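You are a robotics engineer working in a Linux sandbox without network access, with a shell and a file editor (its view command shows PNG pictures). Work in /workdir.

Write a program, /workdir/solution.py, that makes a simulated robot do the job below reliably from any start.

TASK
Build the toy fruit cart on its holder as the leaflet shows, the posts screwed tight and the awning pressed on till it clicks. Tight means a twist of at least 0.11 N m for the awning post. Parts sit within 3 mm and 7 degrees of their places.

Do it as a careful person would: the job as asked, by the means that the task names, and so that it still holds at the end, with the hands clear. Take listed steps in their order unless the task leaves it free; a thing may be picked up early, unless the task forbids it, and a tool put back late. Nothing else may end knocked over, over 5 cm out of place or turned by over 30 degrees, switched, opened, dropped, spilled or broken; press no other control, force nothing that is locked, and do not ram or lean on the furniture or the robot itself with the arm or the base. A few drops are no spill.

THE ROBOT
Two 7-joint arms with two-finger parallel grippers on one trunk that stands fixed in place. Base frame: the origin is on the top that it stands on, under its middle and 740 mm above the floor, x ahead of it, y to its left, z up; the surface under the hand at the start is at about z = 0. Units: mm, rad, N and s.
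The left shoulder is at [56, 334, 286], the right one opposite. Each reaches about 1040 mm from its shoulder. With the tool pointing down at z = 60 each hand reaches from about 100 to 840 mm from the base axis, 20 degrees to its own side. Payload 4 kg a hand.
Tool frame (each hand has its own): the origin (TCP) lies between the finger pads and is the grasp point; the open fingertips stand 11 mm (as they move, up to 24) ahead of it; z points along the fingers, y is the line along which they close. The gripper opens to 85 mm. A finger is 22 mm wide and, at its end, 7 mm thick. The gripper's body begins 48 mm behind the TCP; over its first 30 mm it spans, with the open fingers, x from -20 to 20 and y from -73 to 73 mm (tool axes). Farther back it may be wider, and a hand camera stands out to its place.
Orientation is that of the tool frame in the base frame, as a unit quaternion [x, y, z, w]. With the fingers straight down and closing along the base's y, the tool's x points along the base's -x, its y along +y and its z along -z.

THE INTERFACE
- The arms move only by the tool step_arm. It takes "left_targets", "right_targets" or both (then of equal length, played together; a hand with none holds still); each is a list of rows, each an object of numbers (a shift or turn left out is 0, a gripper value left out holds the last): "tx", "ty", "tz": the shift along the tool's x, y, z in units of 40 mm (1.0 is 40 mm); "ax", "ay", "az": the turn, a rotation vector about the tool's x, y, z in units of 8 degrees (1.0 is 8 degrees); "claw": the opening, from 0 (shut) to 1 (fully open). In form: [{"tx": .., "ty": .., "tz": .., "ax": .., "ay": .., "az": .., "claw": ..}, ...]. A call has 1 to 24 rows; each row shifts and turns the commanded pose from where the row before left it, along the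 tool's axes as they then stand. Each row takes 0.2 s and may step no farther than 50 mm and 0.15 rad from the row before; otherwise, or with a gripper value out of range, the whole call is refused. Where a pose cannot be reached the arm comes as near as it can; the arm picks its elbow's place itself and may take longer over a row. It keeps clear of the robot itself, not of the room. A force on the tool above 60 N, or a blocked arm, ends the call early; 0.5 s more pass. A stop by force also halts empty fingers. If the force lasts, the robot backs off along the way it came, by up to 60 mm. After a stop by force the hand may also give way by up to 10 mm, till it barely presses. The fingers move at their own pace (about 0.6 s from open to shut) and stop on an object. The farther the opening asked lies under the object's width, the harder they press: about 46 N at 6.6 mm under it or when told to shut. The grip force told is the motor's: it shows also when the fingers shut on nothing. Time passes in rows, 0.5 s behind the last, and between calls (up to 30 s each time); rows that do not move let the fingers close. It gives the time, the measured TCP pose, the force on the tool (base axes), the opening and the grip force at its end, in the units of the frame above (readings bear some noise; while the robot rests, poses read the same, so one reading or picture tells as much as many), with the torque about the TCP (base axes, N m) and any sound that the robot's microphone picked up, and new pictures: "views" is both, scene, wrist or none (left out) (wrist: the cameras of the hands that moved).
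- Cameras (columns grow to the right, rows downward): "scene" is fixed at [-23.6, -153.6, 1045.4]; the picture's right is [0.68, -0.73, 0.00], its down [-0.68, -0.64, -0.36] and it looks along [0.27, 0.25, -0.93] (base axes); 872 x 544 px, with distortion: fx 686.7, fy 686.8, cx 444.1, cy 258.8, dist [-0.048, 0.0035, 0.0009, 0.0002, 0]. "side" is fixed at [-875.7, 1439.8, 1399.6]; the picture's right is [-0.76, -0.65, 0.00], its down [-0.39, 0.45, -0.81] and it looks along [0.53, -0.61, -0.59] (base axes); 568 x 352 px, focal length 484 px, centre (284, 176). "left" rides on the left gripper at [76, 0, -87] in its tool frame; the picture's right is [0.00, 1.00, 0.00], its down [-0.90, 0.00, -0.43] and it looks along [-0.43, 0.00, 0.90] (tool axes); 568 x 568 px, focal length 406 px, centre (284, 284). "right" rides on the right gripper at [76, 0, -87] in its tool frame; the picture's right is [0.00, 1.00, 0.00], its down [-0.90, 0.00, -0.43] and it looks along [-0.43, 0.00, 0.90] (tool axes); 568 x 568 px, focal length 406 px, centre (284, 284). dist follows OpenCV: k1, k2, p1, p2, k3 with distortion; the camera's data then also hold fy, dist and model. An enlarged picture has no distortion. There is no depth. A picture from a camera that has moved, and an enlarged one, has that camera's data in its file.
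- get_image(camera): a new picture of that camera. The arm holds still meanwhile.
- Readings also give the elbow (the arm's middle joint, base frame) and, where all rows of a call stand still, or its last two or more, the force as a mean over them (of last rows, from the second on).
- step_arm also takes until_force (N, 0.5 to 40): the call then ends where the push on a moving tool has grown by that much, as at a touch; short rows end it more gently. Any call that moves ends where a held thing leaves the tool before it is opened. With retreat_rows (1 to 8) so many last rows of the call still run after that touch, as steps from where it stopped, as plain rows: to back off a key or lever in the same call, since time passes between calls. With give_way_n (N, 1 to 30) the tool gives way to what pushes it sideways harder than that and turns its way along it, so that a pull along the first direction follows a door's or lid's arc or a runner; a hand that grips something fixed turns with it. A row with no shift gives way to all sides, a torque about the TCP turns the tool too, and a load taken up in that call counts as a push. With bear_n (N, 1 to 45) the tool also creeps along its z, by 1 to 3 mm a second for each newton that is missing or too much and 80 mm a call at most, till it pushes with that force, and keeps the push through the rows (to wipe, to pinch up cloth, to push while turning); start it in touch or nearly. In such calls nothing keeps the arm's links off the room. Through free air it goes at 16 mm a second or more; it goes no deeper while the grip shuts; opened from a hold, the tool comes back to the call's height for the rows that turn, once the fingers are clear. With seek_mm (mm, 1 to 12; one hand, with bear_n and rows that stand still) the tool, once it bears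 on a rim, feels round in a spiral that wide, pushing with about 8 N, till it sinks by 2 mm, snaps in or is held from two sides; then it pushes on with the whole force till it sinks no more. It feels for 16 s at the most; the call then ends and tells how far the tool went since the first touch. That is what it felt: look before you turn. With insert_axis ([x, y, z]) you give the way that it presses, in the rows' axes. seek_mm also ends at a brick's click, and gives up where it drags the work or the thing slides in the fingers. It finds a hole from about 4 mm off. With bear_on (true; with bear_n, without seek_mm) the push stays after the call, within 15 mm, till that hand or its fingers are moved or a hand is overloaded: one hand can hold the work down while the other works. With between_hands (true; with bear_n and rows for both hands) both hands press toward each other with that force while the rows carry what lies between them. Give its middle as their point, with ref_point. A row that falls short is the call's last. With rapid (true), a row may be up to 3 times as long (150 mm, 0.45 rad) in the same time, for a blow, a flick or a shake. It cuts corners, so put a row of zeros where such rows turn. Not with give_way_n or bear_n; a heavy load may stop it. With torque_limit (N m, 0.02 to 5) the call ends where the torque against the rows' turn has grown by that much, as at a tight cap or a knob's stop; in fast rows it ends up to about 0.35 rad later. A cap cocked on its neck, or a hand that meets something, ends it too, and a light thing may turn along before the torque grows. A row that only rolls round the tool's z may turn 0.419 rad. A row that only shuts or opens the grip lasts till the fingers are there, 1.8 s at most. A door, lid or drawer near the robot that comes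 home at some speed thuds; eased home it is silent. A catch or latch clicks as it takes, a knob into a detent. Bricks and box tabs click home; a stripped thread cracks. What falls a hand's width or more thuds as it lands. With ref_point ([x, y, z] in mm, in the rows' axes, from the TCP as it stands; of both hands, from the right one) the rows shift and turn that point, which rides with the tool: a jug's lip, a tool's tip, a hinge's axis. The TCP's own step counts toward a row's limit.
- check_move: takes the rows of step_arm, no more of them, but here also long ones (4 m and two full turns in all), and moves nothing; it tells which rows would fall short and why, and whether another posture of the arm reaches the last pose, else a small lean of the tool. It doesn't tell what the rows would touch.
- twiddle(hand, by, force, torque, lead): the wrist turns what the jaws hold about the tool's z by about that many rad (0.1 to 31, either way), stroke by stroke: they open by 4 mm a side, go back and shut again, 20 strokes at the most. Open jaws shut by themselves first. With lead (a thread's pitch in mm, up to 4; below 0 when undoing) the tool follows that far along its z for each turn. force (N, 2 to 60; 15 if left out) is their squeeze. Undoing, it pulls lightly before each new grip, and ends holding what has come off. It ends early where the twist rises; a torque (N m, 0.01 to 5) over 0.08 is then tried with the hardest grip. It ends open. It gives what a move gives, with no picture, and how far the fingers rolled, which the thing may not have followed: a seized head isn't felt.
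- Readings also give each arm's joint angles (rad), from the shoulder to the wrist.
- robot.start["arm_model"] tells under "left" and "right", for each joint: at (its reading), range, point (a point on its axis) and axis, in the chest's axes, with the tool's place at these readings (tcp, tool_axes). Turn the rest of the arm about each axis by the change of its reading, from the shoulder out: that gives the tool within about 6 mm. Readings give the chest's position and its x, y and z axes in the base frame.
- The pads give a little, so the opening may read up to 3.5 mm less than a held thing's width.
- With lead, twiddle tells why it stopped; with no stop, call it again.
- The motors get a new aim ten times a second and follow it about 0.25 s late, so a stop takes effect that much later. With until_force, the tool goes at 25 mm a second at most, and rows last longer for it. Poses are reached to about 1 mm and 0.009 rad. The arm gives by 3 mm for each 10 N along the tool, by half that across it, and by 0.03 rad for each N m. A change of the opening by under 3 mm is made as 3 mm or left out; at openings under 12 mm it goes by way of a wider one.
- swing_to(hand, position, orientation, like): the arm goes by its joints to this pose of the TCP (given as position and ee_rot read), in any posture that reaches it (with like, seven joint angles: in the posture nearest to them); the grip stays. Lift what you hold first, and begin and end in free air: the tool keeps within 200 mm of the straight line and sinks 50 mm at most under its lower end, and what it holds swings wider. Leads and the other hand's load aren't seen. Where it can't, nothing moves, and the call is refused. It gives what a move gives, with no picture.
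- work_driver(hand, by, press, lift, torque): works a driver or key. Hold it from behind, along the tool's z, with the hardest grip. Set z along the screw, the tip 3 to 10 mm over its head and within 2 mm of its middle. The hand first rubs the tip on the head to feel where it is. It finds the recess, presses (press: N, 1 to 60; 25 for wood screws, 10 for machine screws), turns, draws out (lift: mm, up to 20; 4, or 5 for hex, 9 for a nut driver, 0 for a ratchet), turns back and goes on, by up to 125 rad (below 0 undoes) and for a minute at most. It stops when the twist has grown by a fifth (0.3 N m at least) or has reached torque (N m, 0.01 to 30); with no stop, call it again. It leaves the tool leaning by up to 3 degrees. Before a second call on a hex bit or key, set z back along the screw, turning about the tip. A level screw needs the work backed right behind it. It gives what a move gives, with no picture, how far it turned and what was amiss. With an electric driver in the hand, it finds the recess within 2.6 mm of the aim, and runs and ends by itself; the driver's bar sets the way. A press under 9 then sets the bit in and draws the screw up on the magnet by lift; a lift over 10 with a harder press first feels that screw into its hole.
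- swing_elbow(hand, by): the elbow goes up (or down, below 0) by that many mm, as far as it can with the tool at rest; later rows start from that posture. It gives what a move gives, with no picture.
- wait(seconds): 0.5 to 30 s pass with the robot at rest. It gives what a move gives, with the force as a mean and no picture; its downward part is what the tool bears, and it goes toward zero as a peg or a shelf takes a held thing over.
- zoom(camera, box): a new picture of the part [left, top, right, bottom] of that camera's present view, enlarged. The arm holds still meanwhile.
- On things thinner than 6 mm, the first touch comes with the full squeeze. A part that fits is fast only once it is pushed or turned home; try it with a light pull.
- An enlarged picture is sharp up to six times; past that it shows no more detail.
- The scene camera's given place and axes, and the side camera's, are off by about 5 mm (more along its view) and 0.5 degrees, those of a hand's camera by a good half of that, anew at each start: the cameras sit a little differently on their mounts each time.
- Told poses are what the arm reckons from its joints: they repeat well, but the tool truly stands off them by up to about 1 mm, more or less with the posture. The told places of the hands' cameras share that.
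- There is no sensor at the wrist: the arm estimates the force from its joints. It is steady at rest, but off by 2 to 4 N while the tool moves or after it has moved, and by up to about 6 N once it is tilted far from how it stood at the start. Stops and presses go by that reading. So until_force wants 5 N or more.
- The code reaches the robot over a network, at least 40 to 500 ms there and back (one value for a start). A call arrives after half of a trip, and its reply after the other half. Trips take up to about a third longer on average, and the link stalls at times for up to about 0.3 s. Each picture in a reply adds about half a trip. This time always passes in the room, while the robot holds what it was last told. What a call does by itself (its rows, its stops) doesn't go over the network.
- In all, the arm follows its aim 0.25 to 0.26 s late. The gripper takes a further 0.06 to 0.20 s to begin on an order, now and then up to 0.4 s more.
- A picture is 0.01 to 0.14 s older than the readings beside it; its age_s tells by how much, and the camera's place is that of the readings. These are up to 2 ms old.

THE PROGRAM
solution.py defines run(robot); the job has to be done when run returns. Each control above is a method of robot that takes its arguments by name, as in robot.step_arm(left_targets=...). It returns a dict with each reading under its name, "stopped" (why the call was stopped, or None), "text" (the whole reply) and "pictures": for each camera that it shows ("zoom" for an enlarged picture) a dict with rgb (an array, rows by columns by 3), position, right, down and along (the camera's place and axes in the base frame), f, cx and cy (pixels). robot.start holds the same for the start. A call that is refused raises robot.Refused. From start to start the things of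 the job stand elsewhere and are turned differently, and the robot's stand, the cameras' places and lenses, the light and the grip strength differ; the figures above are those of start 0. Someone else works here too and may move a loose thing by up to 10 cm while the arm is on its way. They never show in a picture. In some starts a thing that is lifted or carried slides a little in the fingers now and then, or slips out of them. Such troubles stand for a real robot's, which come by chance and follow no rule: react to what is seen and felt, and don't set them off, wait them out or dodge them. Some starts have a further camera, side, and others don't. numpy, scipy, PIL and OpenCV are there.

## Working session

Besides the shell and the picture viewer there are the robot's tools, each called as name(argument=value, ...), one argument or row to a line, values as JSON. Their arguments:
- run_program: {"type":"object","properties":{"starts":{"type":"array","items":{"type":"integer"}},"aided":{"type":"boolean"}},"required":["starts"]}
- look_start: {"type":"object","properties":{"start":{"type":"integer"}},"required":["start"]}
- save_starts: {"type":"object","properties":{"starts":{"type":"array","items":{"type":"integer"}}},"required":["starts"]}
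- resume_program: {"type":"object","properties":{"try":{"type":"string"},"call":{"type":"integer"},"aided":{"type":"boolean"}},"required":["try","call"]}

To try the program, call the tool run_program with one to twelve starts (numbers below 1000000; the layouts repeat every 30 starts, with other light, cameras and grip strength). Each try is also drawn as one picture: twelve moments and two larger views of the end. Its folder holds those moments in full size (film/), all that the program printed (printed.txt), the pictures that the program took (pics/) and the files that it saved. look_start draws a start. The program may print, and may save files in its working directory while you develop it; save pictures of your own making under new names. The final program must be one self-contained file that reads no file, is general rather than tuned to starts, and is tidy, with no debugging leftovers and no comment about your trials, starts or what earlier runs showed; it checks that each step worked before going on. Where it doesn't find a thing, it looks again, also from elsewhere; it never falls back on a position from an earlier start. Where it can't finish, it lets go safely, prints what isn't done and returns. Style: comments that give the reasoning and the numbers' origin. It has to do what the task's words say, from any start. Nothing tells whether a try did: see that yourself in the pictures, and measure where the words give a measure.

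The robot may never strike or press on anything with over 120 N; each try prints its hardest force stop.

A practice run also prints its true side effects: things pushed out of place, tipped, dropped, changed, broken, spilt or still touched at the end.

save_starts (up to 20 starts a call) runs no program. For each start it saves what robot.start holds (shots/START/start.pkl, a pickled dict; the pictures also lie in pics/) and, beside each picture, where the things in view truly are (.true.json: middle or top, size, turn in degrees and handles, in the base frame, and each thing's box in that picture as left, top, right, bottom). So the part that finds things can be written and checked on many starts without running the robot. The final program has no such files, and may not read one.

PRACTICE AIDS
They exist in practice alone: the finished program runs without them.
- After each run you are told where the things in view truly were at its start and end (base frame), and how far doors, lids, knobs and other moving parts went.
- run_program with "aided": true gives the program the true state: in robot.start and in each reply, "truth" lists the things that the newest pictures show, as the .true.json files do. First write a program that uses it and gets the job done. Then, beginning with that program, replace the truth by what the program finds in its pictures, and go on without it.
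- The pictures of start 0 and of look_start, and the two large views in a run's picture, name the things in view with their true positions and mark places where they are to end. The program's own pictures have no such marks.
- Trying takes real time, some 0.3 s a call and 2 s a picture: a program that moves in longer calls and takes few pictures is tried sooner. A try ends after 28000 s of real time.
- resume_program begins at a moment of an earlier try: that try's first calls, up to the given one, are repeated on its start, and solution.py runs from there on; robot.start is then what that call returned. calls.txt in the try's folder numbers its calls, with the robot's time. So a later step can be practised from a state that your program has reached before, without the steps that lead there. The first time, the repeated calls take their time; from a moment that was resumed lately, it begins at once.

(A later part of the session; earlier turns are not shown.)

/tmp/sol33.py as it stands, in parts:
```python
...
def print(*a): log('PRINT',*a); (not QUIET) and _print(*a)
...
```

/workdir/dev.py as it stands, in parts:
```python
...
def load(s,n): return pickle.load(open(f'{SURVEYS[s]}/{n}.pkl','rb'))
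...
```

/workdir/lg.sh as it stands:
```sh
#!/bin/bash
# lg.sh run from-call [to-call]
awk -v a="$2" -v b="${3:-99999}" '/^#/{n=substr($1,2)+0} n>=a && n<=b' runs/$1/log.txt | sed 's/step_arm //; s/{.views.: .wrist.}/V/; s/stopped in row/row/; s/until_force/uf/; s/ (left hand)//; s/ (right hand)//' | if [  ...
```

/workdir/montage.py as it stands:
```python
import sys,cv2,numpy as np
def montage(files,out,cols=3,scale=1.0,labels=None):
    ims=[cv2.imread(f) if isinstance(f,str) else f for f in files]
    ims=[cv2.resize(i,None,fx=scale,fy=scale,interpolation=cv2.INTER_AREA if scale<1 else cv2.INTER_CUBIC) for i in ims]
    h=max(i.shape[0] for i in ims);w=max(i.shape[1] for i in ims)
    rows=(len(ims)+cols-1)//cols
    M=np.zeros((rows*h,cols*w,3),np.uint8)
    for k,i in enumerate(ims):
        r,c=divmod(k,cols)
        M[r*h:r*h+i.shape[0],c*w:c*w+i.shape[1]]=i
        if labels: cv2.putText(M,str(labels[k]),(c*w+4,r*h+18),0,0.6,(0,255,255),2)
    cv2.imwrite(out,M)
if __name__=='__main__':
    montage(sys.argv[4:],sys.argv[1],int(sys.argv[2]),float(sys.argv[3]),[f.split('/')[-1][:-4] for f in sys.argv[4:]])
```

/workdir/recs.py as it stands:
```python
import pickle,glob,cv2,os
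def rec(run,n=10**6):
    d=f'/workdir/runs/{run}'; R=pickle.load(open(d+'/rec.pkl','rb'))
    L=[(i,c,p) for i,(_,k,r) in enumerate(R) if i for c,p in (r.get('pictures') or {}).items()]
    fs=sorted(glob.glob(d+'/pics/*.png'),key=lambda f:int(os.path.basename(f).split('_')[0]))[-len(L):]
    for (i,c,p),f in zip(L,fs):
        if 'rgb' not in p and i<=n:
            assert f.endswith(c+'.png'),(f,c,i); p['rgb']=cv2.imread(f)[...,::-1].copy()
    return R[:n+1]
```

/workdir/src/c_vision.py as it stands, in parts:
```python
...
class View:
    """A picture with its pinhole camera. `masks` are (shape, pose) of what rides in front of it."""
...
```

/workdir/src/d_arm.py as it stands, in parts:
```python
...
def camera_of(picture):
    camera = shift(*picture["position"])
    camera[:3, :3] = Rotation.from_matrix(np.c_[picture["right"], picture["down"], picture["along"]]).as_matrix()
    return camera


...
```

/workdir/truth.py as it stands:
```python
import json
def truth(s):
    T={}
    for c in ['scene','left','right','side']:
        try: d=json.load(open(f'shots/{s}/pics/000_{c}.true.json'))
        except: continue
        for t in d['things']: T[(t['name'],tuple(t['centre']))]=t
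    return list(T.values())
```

```bash
cd /workdir && df -h . | tail -1; cat > ex2.py <<'E'
from dev import *
R=[]
for d in sorted(glob.glob('shots/*'),key=lambda d:int(d.split('/')[1])):
    s=int(d.split('/')[1]); st=pickle.load(open(d+'/start.pkl','rb'))
    for c in('left','right','scene'):
        p=st['pictures'][c]; v=View(p,camera_of(p)); g=p['rgb'].astype(np.float32).mean(-1)
        hp=g-cv2.GaussianBlur(g,(0,0),1); e1=np.percentile(np.abs(cv2.Sobel(g,-1,1,0)),99.7); e2=np.percentile(np.abs(cv2.Sobel(cv2.GaussianBlur(g,(0,0),1.5),-1,1,0)),99.7)
        R.append((f'{s}{c[0]}',v.table[0],v.table[0]/v.table[1],v.table[2]/v.table[1],np.median(np.abs(hp)),e1/e2))
for k,n in enumerate(('R','r/g','b/g','noise','sharp'),1):
    S=sorted(R,key=lambda r:r[k]); print(n,[(r[0],round(float(r[k]),2)) for r in S[:4]+[S[len(S)//2]]+S[-4:]])
E
python3 ex2.py; ./lg.sh 034_start45 138 163 | awk '/^   (fits|find_near|look_for|<list)/{split($0,a,"share "); if(a[2]+0<0.5) next} {print}' | cut -c1-150 | head -70
```

```text
/dev/vda        252G  7.4G   74G  10% /
R [('6l', 82.93), ('2l', 91.87), ('13l', 94.03), ('6s', 96.11), ('144s', 121.64), ('132s', 156.31), ('29r', 157.47), ('14r', 157.52), ('54r', 209.64)]
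r/g [('11s', 1.1), ('16l', 1.12), ('11l', 1.13), ('127r', 1.13), ('136s', 1.21), ('137l', 1.28), ('114l', 1.29), ('136r', 1.29), ('29r', 1.3)]
b/g [('29r', 0.73), ('154r', 0.75), ('113r', 0.76), ('157r', 0.76), ('25l', 0.81), ('12s', 0.85), ('11s', 0.85), ('27l', 0.85), ('23s', 0.85)]
noise [('8r', 0.36), ('4r', 0.38), ('126r', 0.39), ('18r', 0.42), ('143s', 0.86), ('120s', 1.63), ('152s', 1.64), ('142s', 1.65), ('26s', 1.77)]
sharp [('116r', 1.53), ('102r', 1.53), ('146r', 1.54), ('8r', 1.55), ('118s', 2.04), ('19l', 2.62), ('142r', 2.64), ('158l', 2.71), ('121l', 2.72)]
#138 left n24  t=369 [293.3 29.2 142.5 y14.8 t0.2] w85.2 F[ 1.1  0.3 -0.3]  
#139 left n6 V t=371 [283.3 31.4 137.4 y0.1 t0.3] w85.2 F[0.6 0.4 1.4]  
   see_cart guide [346.3 30.5 16.6 y-89.9 t0.2] d[ 1.03 -0.64  0.58  0.18 -0.14 -0.03] share 0.55 score 0.21 fit65
   sits_right chassis [346.4 30.4 16.6 y-89.9 t0.3] d[ 0.01 -0.06  0.05  0.03 -0.04  0.01] share 0.52 score 0.21 fit66
   sits_right wheels [347.7 -19.3 30.7 y90.8 t0.2] d[ 1.37  0.26  0.24 -0.05  0.32  0.73] share 0.64 score 0.27 fit67
   sits_right wheels [345.9 80.0 30.7 y-89.2 t0.3] d[-0.3  -0.45 -0.02 -0.05 -0.13  0.68] share 0.66 score 0.25 fit68
   sits_right handle [346.5 109.7 22.4 y-89.7 t2.9] d[ 0.04 -0.41 -0.66 -2.91 -0.71  0.21] share 0.74 score 0.26 fit69
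== fit 4
== take deck[450.4 -90.7 0.6 y-89.9 t0.3] left lean0 pitch0 flip0 ((0, 0, 2.1), 0.9, 0, 58) o72
#140 left n24  t=377 [381.1 -47.3 141.8 y164.7 t0.2] w72.4 F[-0.3  1.1  1.3]  
#141 left n20 V t=382 [449.4 -91.1 54.1 y-90.2 t0.3] w72.4 F[0.5 0.5 1.5]  
   sight deck [450.3 -90.6 0.6 y-89.9 t0.3] d[-0.12  0.04  0.61 -0.02 -0.26 -0.04] share 1.00 score 0.45 fit70
#142 left n1  t=383 [450.8 -90.7 41.3 y-90.1 t0.4] w72.4 F[-0.7 -0.5  0.8]  
#143 left n6 {'uf': 10} t=385 [449.9 -90.3 21.1 y-89.7 t0.3] w72.4 F[-1.1 -0.5  1.3]  
#144 left n1  t=386 [450.5 -91.4 25.0 y-89.7 t0.4] w51.6 F[0.9 0.9 3.9]  
#145 left n1  t=388 [450.3 -91.3 24.8 y-89.7 t0.3] w72.4 F[-0.5  0.4 -0.6]  
#146 left n2  t=389 [449.8 -90.8 55.1 y-89.7 t0.4] w72.4 F[ 0.2  0.  -0.8]  
!! TROUBLE the fingers closed to 51.6 mm on the deck
PRINT Trouble: the fingers closed to 51.6 mm on the deck
== inspect
#147 left n21 V t=394 [408.1 30.0 136.3 y180.0 t0.4] w85.2 F[-0.2  0.   0. ]  
#148 left n24  t=399 [294.2 28.7 141.7 y14.9 t0.3] w85.2 F[0.4 0.  0.9]  
#149 left n6 V t=401 [284.7 30.9 136.3 y0.1 t0.2] w85.2 F[ 0.7 -1.2  1.4]  
   see_cart guide [346.5 30.6 16.8 y-89.9 t0.2] d[ 0.12  0.1   0.83  0.08 -0.18  0.01] share 0.55 score 0.21 fit71
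   sits_right chassis [346.6 30.5 17.0 y-89.9 t0.3] d[ 0.06 -0.06  0.12 -0.06 -0.08  0.06] share 0.57 score 0.21 fit72
   sits_right wheels [348.1 -19.0 30.9 y90.9 t0.1] d[1.52 0.38 0.15 0.01 0.18 0.79] share 0.61 score 0.25 fit73
   sits_right wheels [346.2 80.2 30.9 y-89.4 t0.4] d[-0.18 -0.35  0.05 -0.09 -0.19  0.46] share 0.70 score 0.27 fit74
   sits_right handle [346.6 110.0 22.6 y-89.8 t3.0] d[ 0.1  -0.3  -0.58 -3.01 -0.36  0.15] share 0.81 score 0.34 fit75
== fit 4
== take deck[450.3 -90.6 0.6 y-89.9 t0.3] left lean0 pitch0 flip180 ((0, 0, 2.1), 0.9, 0, 58) o72
#150 left n20 V t=407 [449.2 -91.2 54.3 y90.0 t0.3] w72.4 F[0.4 0.  1.5]  
   sight deck [450.7 -91.6 0.7 y-89.9 t0.2] d[ 0.4  -1.03  0.73  0.03 -0.23  0.01] share 0.98 score 0.40 fit76
#151 left n1  t=408 [450.8 -91.5 40.6 y90.0 t0.3] w72.4 F[0.3 0.6 0.9]  
#152 left n5 {'uf': 10} t=409 [451.1 -91.8 21.0 y90.0 t0.2] w72.4 F[-0.1  0.7  0.8]  
#153 left n1  t=411 [451.3 -92.0 21.2 y90.0 t0.3] w57.6 F[-0.7  0.4  1.2]  
#154 left n5  t=413 [450.7 -92.2 39.6 y90.0 t0.3] w57.6 F[ 0.6 -0.2 -0.9]  
== aim deck left lean0 pitch0 flip180 ((0, 0, 2.1), 0.9, 0, 58) o72
#155 left n11 V t=416 [416.6 30.8 98.8 y90.0 t0.1] w57.6 F[-0.3 -1.   0.5]  
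   see_load deck [416.6 30.7 78.5 y-90.0 t0.3] d[ 0.48 -0.04 -0.12  0.06 -0.14  0.08] share 0.95 score 0.37 fit77
   swung deck [416.6 30.7 78.5 y-90.0 t0.3] d[ 0.55 -0.03 -0.18  0.07 -0.14  0.08] share 0.96 score 0.37 fit78
   see_cart guide [345.7 30.8 16.2 y-89.8 t0.3] d[-0.72  0.17  0.18  0.03  0.28  0.09] share 0.65 score 0.28 fit79
#156 left n6  t=419 [346.0 30.9 97.5 y90.3 t0.3] w51.6 F[ 1.4 -0.2 -1. ]  
!! TROUBLE the deck slipped out of the fingers
PRINT Trouble: the deck slipped out of the fingers
== find_again deck[346.1 30.7 77.2 y-89.7 t0.2]
== find_near deck[346.1 30.7 77.2 y-89.7 t0.2] 
#157 left n19 V t=423 [295.9 17.9 229.8 y7.2 t0.3] w85.2 F[ 0.7  0.2 -0.2]  
#158 left n19 V t=428 [381.5 -7.7 229.9 y133.5 t0.1] w85.2 F[-1.6  0.8  0.6]  
#159 left n19 V t=432 [360.7 80.8 230.6 y-99.7 t0.2] w85.2 F[-1.  -1.5 -0.4]  
   anyhow deck [346.7 30.9 42.0 y-89.9 t0.2] d[-0.62 -3.25 -1.08  3.37 -5.41  0.51] share 0.79 score 0.45 fit80
   anyhow deck [346.7 30.9 42.0 y90.1 t0.3] d[ 0.33 -0.67  1.77  2.41  5.89 -0.19] share 0.80 score 0.45 fit81
   anyhow deck [348.8 30.6 36.2 y89.4 t27.0] d[ 0.67 -0.66 -1.8  -1.3   1.64 -0.21] share 0.23 score 0.15 fit82
   anyhow deck [346.7 31.1 37.9 y-89.9 t0.4] d[-0.71 -3.11  3.82  3.33 -5.61  0.51] share 0.81 score 0.31 fit83
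   anyhow deck [346.7 31.1 37.9 y90.1 t0.4] d[-0.71 -3.11  3.82  3.33 -5.61  0.51] share 0.81 score 0.31 fit84
   anyhow deck [346.7 30.9 42.0 y90.1 t0.2] d[-0.62 -3.25 -1.08  3.37 -5.41  0.51] share 0.79 score 0.45 fit85
   anyhow deck [348.0 36.2 43.6 y179.7 t6.6] d[0.21 1.85 0.5  0.72 0.77 0.17] share 0.01 score 0.03 fit86
== inspect
#160 left n17 V t=440 [408.6 31.3 135.3 y-179.8 t0.3] w85.2 F[-0.1 -0.3  1.2]   cpu3
#161 left n24  t=445 [298.4 28.6 141.9 y21.6 t0.1] w85.2 F[ 2.2 -1.   0.3]  
#162 left n7 V t=448 [283.8 30.2 136.9 y0.3 t0.1] w85.2 F[0.6 0.5 1.3]  
   see_cart guide [346.3 30.0 16.8 y-90.2 t0.2] d[ 0.58 -0.73  0.84 -0.19  0.06 -0.33] share 0.42 score 0.13 fit87
   sits_right chassis [346.3 30.2 17.0 y-90.1 t0.3] d[ 0.38 -0.54  0.85 -0.25 -0.55 -0.31] share 0.39 score 0.13 fit88
   sits_right wheels [347.8 -19.1 30.8 y91.0 t0.0] d[ 1.91  0.13  0.63 -0.   -0.28  0.82] share 0.60 score 0.25 fit89
   sits_right wheels [345.9 79.9 30.8 y-89.3 t0.3] d[ 0.32 -0.84  0.56  0.1  -0.52  0.51] share 0.65 score 0.27 fit90
   sits_right handle [346.1 109.9 22.2 y-88.4 t1.4] d[-0.29 -0.7   0.76 -1.2  -0.94  1.43] share 0.98 score 0.35 fit91
== find_again chassis[346.3 30.2 17.0 y-90.1 t0.3]
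== find_near chassis[346.3 30.2 17.0 y-90.1 t0.3] 
#163 left n7 V t=450 [296.0 18.2 230.2 y6.8 t0.2] w85.2 F[-0.6  0.   0.8]  
```

```bash
cd /workdir && for r in 49 59; do grep -B12 "TROUBLE the deck or" runs/034_start$r/log.txt | grep -v "^#" | cut -c1-140; done; grep -h "see_cart" runs/03[34]*/log.txt | sed 's/.*share //' | awk '{h[int($1*10)]++} END{for(k=0;k<=10;k++) printf "%d:%d ",k,h[k]; print ""}'
```

```text
== aim deck right lean0 pitch0 flip0 ((0, 0, 2.1), 0.9, 0, 58) o66
   see_load deck [415.8 -71.2 77.4 y-90.1 t0.3] d[-1.03  0.2   0.02 -0.37 -0.06 -0.2 ] share 0.78 score 0.33 fit60
   swung deck [415.8 -71.3 77.3 y-90.1 t0.3] d[-1.15  0.11  0.13 -0.4  -0.07 -0.2 ] share 0.78 score 0.34 fit61
   see_cart guide [345.0 -69.1 15.7 y-90.3 t0.2] d[-0.3   0.26 -0.33 -0.08  0.21 -0.1 ] share 0.45 score 0.21 fit62
   see_load deck [415.9 -70.6 102.0 y-90.1 t0.4] d[-0.35  0.37 -0.05 -0.12 -0.03 -0.01] share 0.86 score 0.34 fit63
   swung deck [416.0 -70.6 102.0 y-90.1 t0.5] d[-0.38  0.32 -0.06 -0.21 -0.01 -0.02] share 0.87 score 0.34 fit64
   see_cart guide [345.6 -69.1 16.1 y-90.1 t0.4] d[ 0.34  0.26  0.14 -0.08  0.34  0.04] share 0.39 score 0.21 fit65
!! TROUBLE the deck or its place does not show as it should
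== aim deck right lean0 pitch0 flip0 ((0, 0, 2.1), 0.9, 0, 58) o72
   see_load deck [416.4 30.6 77.6 y-90.2 t1.2] d[ 0.03  0.07  0.13 -0.37  0.62  0.35] share 0.86 score 0.28 fit52
   swung deck [416.5 32.7 77.8 y-90.2 t0.9] d[ 2.19  0.04 -0.13 -0.41  0.01  0.28] share 0.99 score 0.38 fit53
   see_cart guide [345.2 30.8 15.6 y-90.0 t0.2] d[-1.24  0.4  -0.44 -0.14  0.18  0.01] share 0.45 score 0.20 fit54
   see_load deck [416.2 30.5 102.4 y-90.3 t1.1] d[-0.11 -0.14 -0.06  0.06  0.01 -0.04] share 0.84 score 0.29 fit55
   swung deck [416.3 32.8 102.9 y-90.2 t0.9] d[ 2.41 -0.07 -0.54 -0.02 -0.59 -0.11] share 0.98 score 0.39 fit56
   see_cart guide [345.6 30.9 16.0 y-89.9 t0.2] d[-0.79  0.43  0.04 -0.08  0.19  0.04] share 0.40 score 0.21 fit57
!! TROUBLE the deck or its place does not show as it should
0:2 1:0 2:0 3:1 4:9 5:24 6:33 7:65 8:60 9:50 10:0 
```

```bash
cd /workdir && wc -l src/*.py zdev.py && ls && cat src/a_base.py
```

```text
   212 src/a_base.py
   137 src/b_models.py
   523 src/c_vision.py
   151 src/d_arm.py
   129 src/e_world.py
   228 src/f_plan.py
   573 src/g_job.py
   120 zdev.py
  2073 total
a1.py
ba.py
build.py
bv.py
c1.py
c2.py
cases
cs.py
cs2.py
d1.py
d2.py
dev.py
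e1.py
e2.py
e3.py
e4.py
e5.py
e6.py
e7.py
ex.py
ex2.py
explib.py
fitgeo.py
geo.py
grid.py
js.py
lg.sh
m1.py
mkcases.py
mksnap.py
montage.py
o1.py
p1.py
pics
pk.py
r1.py
recs.py
rect.py
refit.py
rp.py
runs
s1.py
s2.py
s3.py
s4.py
sf.py
sg.py
sg2.py
sg3.py
shots
sl.py
solution.py
src
st.sh
start0
t1.py
t10.py
t2.py
t3.py
t4.py
t5.py
t6.py
t7.py
t8.py
t9.py
tc.py
truth.py
tt.py
v
x1.py
x2.py
x_press.py
x_scan.py
x_survey.py
zdev.py
import math
from functools import cached_property, lru_cache
from itertools import cycle, product
from typing import NamedTuple

import cv2
import numpy as np
from numpy.linalg import inv, norm
from scipy.spatial import ConvexHull, cKDTree
from scipy.spatial.transform import Rotation


# ---------------------------------------------------------------- poses
# A pose is a 4 x 4 matrix. Lengths are in mm, angles in degrees unless a name says otherwise.

def shift(x=0.0, y=0.0, z=0.0):
    pose = np.eye(4)
    pose[:3, 3] = x, y, z
    return pose


def turn(x=0.0, y=0.0, z=0.0):
    """The rotation with this rotation vector."""
    pose = np.eye(4)
    pose[:3, :3] = cv2.Rodrigues(np.radians([x, y, z]))[0]
    return pose


def twist(six):
    return shift(*six[:3]) @ turn(*six[3:])


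def untwist(pose):
    return np.r_[pose[:3, 3], Rotation.from_matrix(pose[:3, :3]).as_rotvec(degrees=True)]


def lifted(pose, by):
    return shift(z=by) @ pose


def distance(a, b):
    """How far apart two poses are, in mm and in degrees."""
    return norm(a[:3, 3] - b[:3, 3]), norm(untwist(inv(a) @ b)[3:])


def carry(pose, points):
    return np.asarray(points, float) @ pose[:3, :3].T + pose[:3, 3]


def unit(vectors):
    return vectors / np.maximum(norm(vectors, axis=-1, keepdims=True), 1e-9)


def heading(pose):
    return math.degrees(math.atan2(pose[1, 0], pose[0, 0]))


def angle_between(a, b):
    return math.degrees(math.acos(np.clip(np.dot(unit(np.asarray(a)), unit(np.asarray(b))), -1, 1)))


def tilt(pose):
    return angle_between(pose[:3, 2], (0, 0, 1))


DOWN = turn(y=180)      # the tool's fingers straight down, closing along the base's y


def over(x, y, z, yaw):
    """The tool's pose at this place, with the fingers down."""
    return shift(x, y, z) @ turn(z=yaw) @ DOWN


# ---------------------------------------------------------------- solids

class Solid:
    """A convex solid of one paint, less some convex holes."""

    def __init__(self, points, paint=None, holes=()):
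        self.hull = ConvexHull(points)
        self.corners = self.hull.points[self.hull.vertices]
        self.planes = np.unique(self.hull.equations.round(5), axis=0)
        self.middle = (self.corners.min(0) + self.corners.max(0)) / 2
        self.radius = norm(self.corners - self.middle, axis=1).max()
        self.paint = paint
        self.holes = [Solid(hole) for hole in holes]

    def edges(self, spacing):
        """Points along the edges, each as a row: place, direction, and the normals of its two faces."""
        hull, rows = self.hull, []
        normals = hull.equations[:, :3]
        for face, (corners, neighbours) in enumerate(zip(hull.simplices, hull.neighbors)):
            for k, other in enumerate(neighbours):
                if other > face and normals[face] @ normals[other] < 0.9999:
                    a, b = hull.points[np.delete(corners, k)]
                    count = max(1, round(norm(b - a) / spacing))
                    rest = np.r_[unit(b - a), normals[face], normals[other]]
                    rows += [np.r_[a + (b - a) * (i + 0.5) / count, rest] for i in range(count)]
        return rows + [row for hole in self.holes for row in hole.edges(spacing)]

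    def span(self, eye, rays, swell=0.0):
        """How far along each ray it enters and leaves the solid, and the faces there."""
        normals = self.planes[:, :3]
        slope = rays @ normals.T
        slope[np.abs(slope) < 1e-9] = 1e-9
        far = (swell - normals @ eye - self.planes[:, 3]) / slope
        entering, leaving = np.where(slope < 0, far, -np.inf), np.where(slope > 0, far, np.inf)
        return entering.max(1), leaving.min(1), normals[entering.argmax(1)], normals[leaving.argmin(1)]

    def gap(self, points):
        """A lower bound of each point's distance from the solid; below 0 inside."""
        return (points @ self.planes[:, :3].T + self.planes[:, 3]).max(1)


class Shape:
    """A rigid thing made of solids."""

    def __init__(self, *solids, spacing=6):
        self.solids, self.spacing = solids, spacing
        self.corners = np.vstack([solid.corners for solid in solids])
        self.middle = (self.corners.min(0) + self.corners.max(0)) / 2
        self.radius = norm(self.corners - self.middle, axis=1).max()

    @cached_property
    def edges(self):
        return np.array([row for solid in self.solids for row in solid.edges(self.spacing)])

    @cached_property
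    def skin(self):
        """Corners and edge points, thinned out, for telling distances."""
        points = np.vstack([self.corners, self.edges[:, :3]])
        return points[np.unique((points / max(3, self.spacing)).round(), axis=0, return_index=True)[1]]

    def cast(self, eye, rays, swell=0.0):
        """What unit rays from the eye meet first: distance (inf for nothing), normal and paint."""
        far = np.full(len(rays), np.inf)
        normal, paint = np.zeros((len(rays), 3)), np.full(len(rays), "", "U8")
        for solid in self.solids:
            to = solid.middle - eye
            near = np.flatnonzero(to @ to - (rays @ to) ** 2 < (solid.radius + 2 * swell + 0.1) ** 2)
            if not len(near):
                continue
            enter, leave, face, _ = solid.span(eye, rays[near], swell)
            for hole in solid.holes:
                start, end, _, wall = hole.span(eye, rays[near], 0.02 + swell)
                inside = (start <= enter) & (enter < end)
                enter, face = np.where(inside, end, enter), np.where(inside[:, None], -wall, face)
            first = (enter < leave) & (enter > 0) & (enter < far[near])
            hit = near[first]
            far[hit], normal[hit], paint[hit] = enter[first], face[first], solid.paint or ""
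        return far, normal, paint

    def gap(self, points, within=40.0):
        """The least distance of any of the points from the shape, up to `within`."""
        least = within
        points = points[norm(points - self.middle, axis=1) < self.radius + within]
        for solid in self.solids:
            near = points[norm(points - solid.middle, axis=1) < solid.radius + least]
            if len(near):
                least = min(least, solid.gap(near).min())
        return least


def joined(members):
    """One shape made of some (shape, pose)."""
    return Shape(*[Solid(carry(pose, solid.corners), solid.paint, [carry(pose, hole.corners) for hole in solid.holes])
                   for shape, pose in members for solid in shape.solids], spacing=members[0][0].spacing)


def bottom(shape, pose):
    return carry(pose, shape.corners)[:, 2].min()


def clearance(these, those, within=30.0):
    """The least distance between two lists of (shape, pose), up to `within`; below 0 where they overlap."""
    for a, pose_a in these:
        for b, pose_b in those:
            if norm(carry(pose_a, a.middle) - carry(pose_b, b.middle)) < a.radius + b.radius + within:
                within = a.gap(carry(inv(pose_a) @ pose_b, b.skin), within)
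                within = b.gap(carry(inv(pose_b) @ pose_a, a.skin), within)
                if within < -5:
                    return within
    return within


def block(x, y, z, corner=0.0):
    """Corner points of a box with rounded upright edges. A single number stands for -it to +it."""
    (x0, x1), (y0, y1), z = [sorted(v) if np.ndim(v) else (-v, v) for v in (x, y, z)]
    arc = np.radians(np.linspace(0, 90, 5 if corner else 1))
    return np.array([(cx - sx * corner * (1 - math.cos(a)), cy - sy * corner * (1 - math.sin(a)), h)
                     for cx, sx in ((x0, -1), (x1, 1)) for cy, sy in ((y0, -1), (y1, 1))
                     for a in arc for h in z])


def turned(profile, at=(0, 0, 0), sides=24):
    """Corner points of an upright body of revolution with this profile of (radius, height)."""
    around = np.linspace(0, 2 * np.pi, sides, endpoint=False)
    return np.array([(r * math.cos(a), r * math.sin(a), h) for r, h in profile for a in around]) + at


def rod(radius, z0, z1, x=0.0, chamfer=0.0):
    profile = [(radius, z0), (radius, z1 - chamfer), (radius - chamfer, z1)]
    return turned(profile, (x, 0, 0))


def ball(radius, at):
    return turned([(radius * math.cos(a), radius * math.sin(a)) for a in np.radians(np.arange(-80, 81, 20))], at, 18)


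def extruded(outline, axis, ends):
    """Corner points of a prism along this axis (0 or 1) with an outline of (other axis, height)."""
    return np.array([(end, a, h) if axis == 0 else (a, end, h) for a, h in outline for end in ends], float)
```

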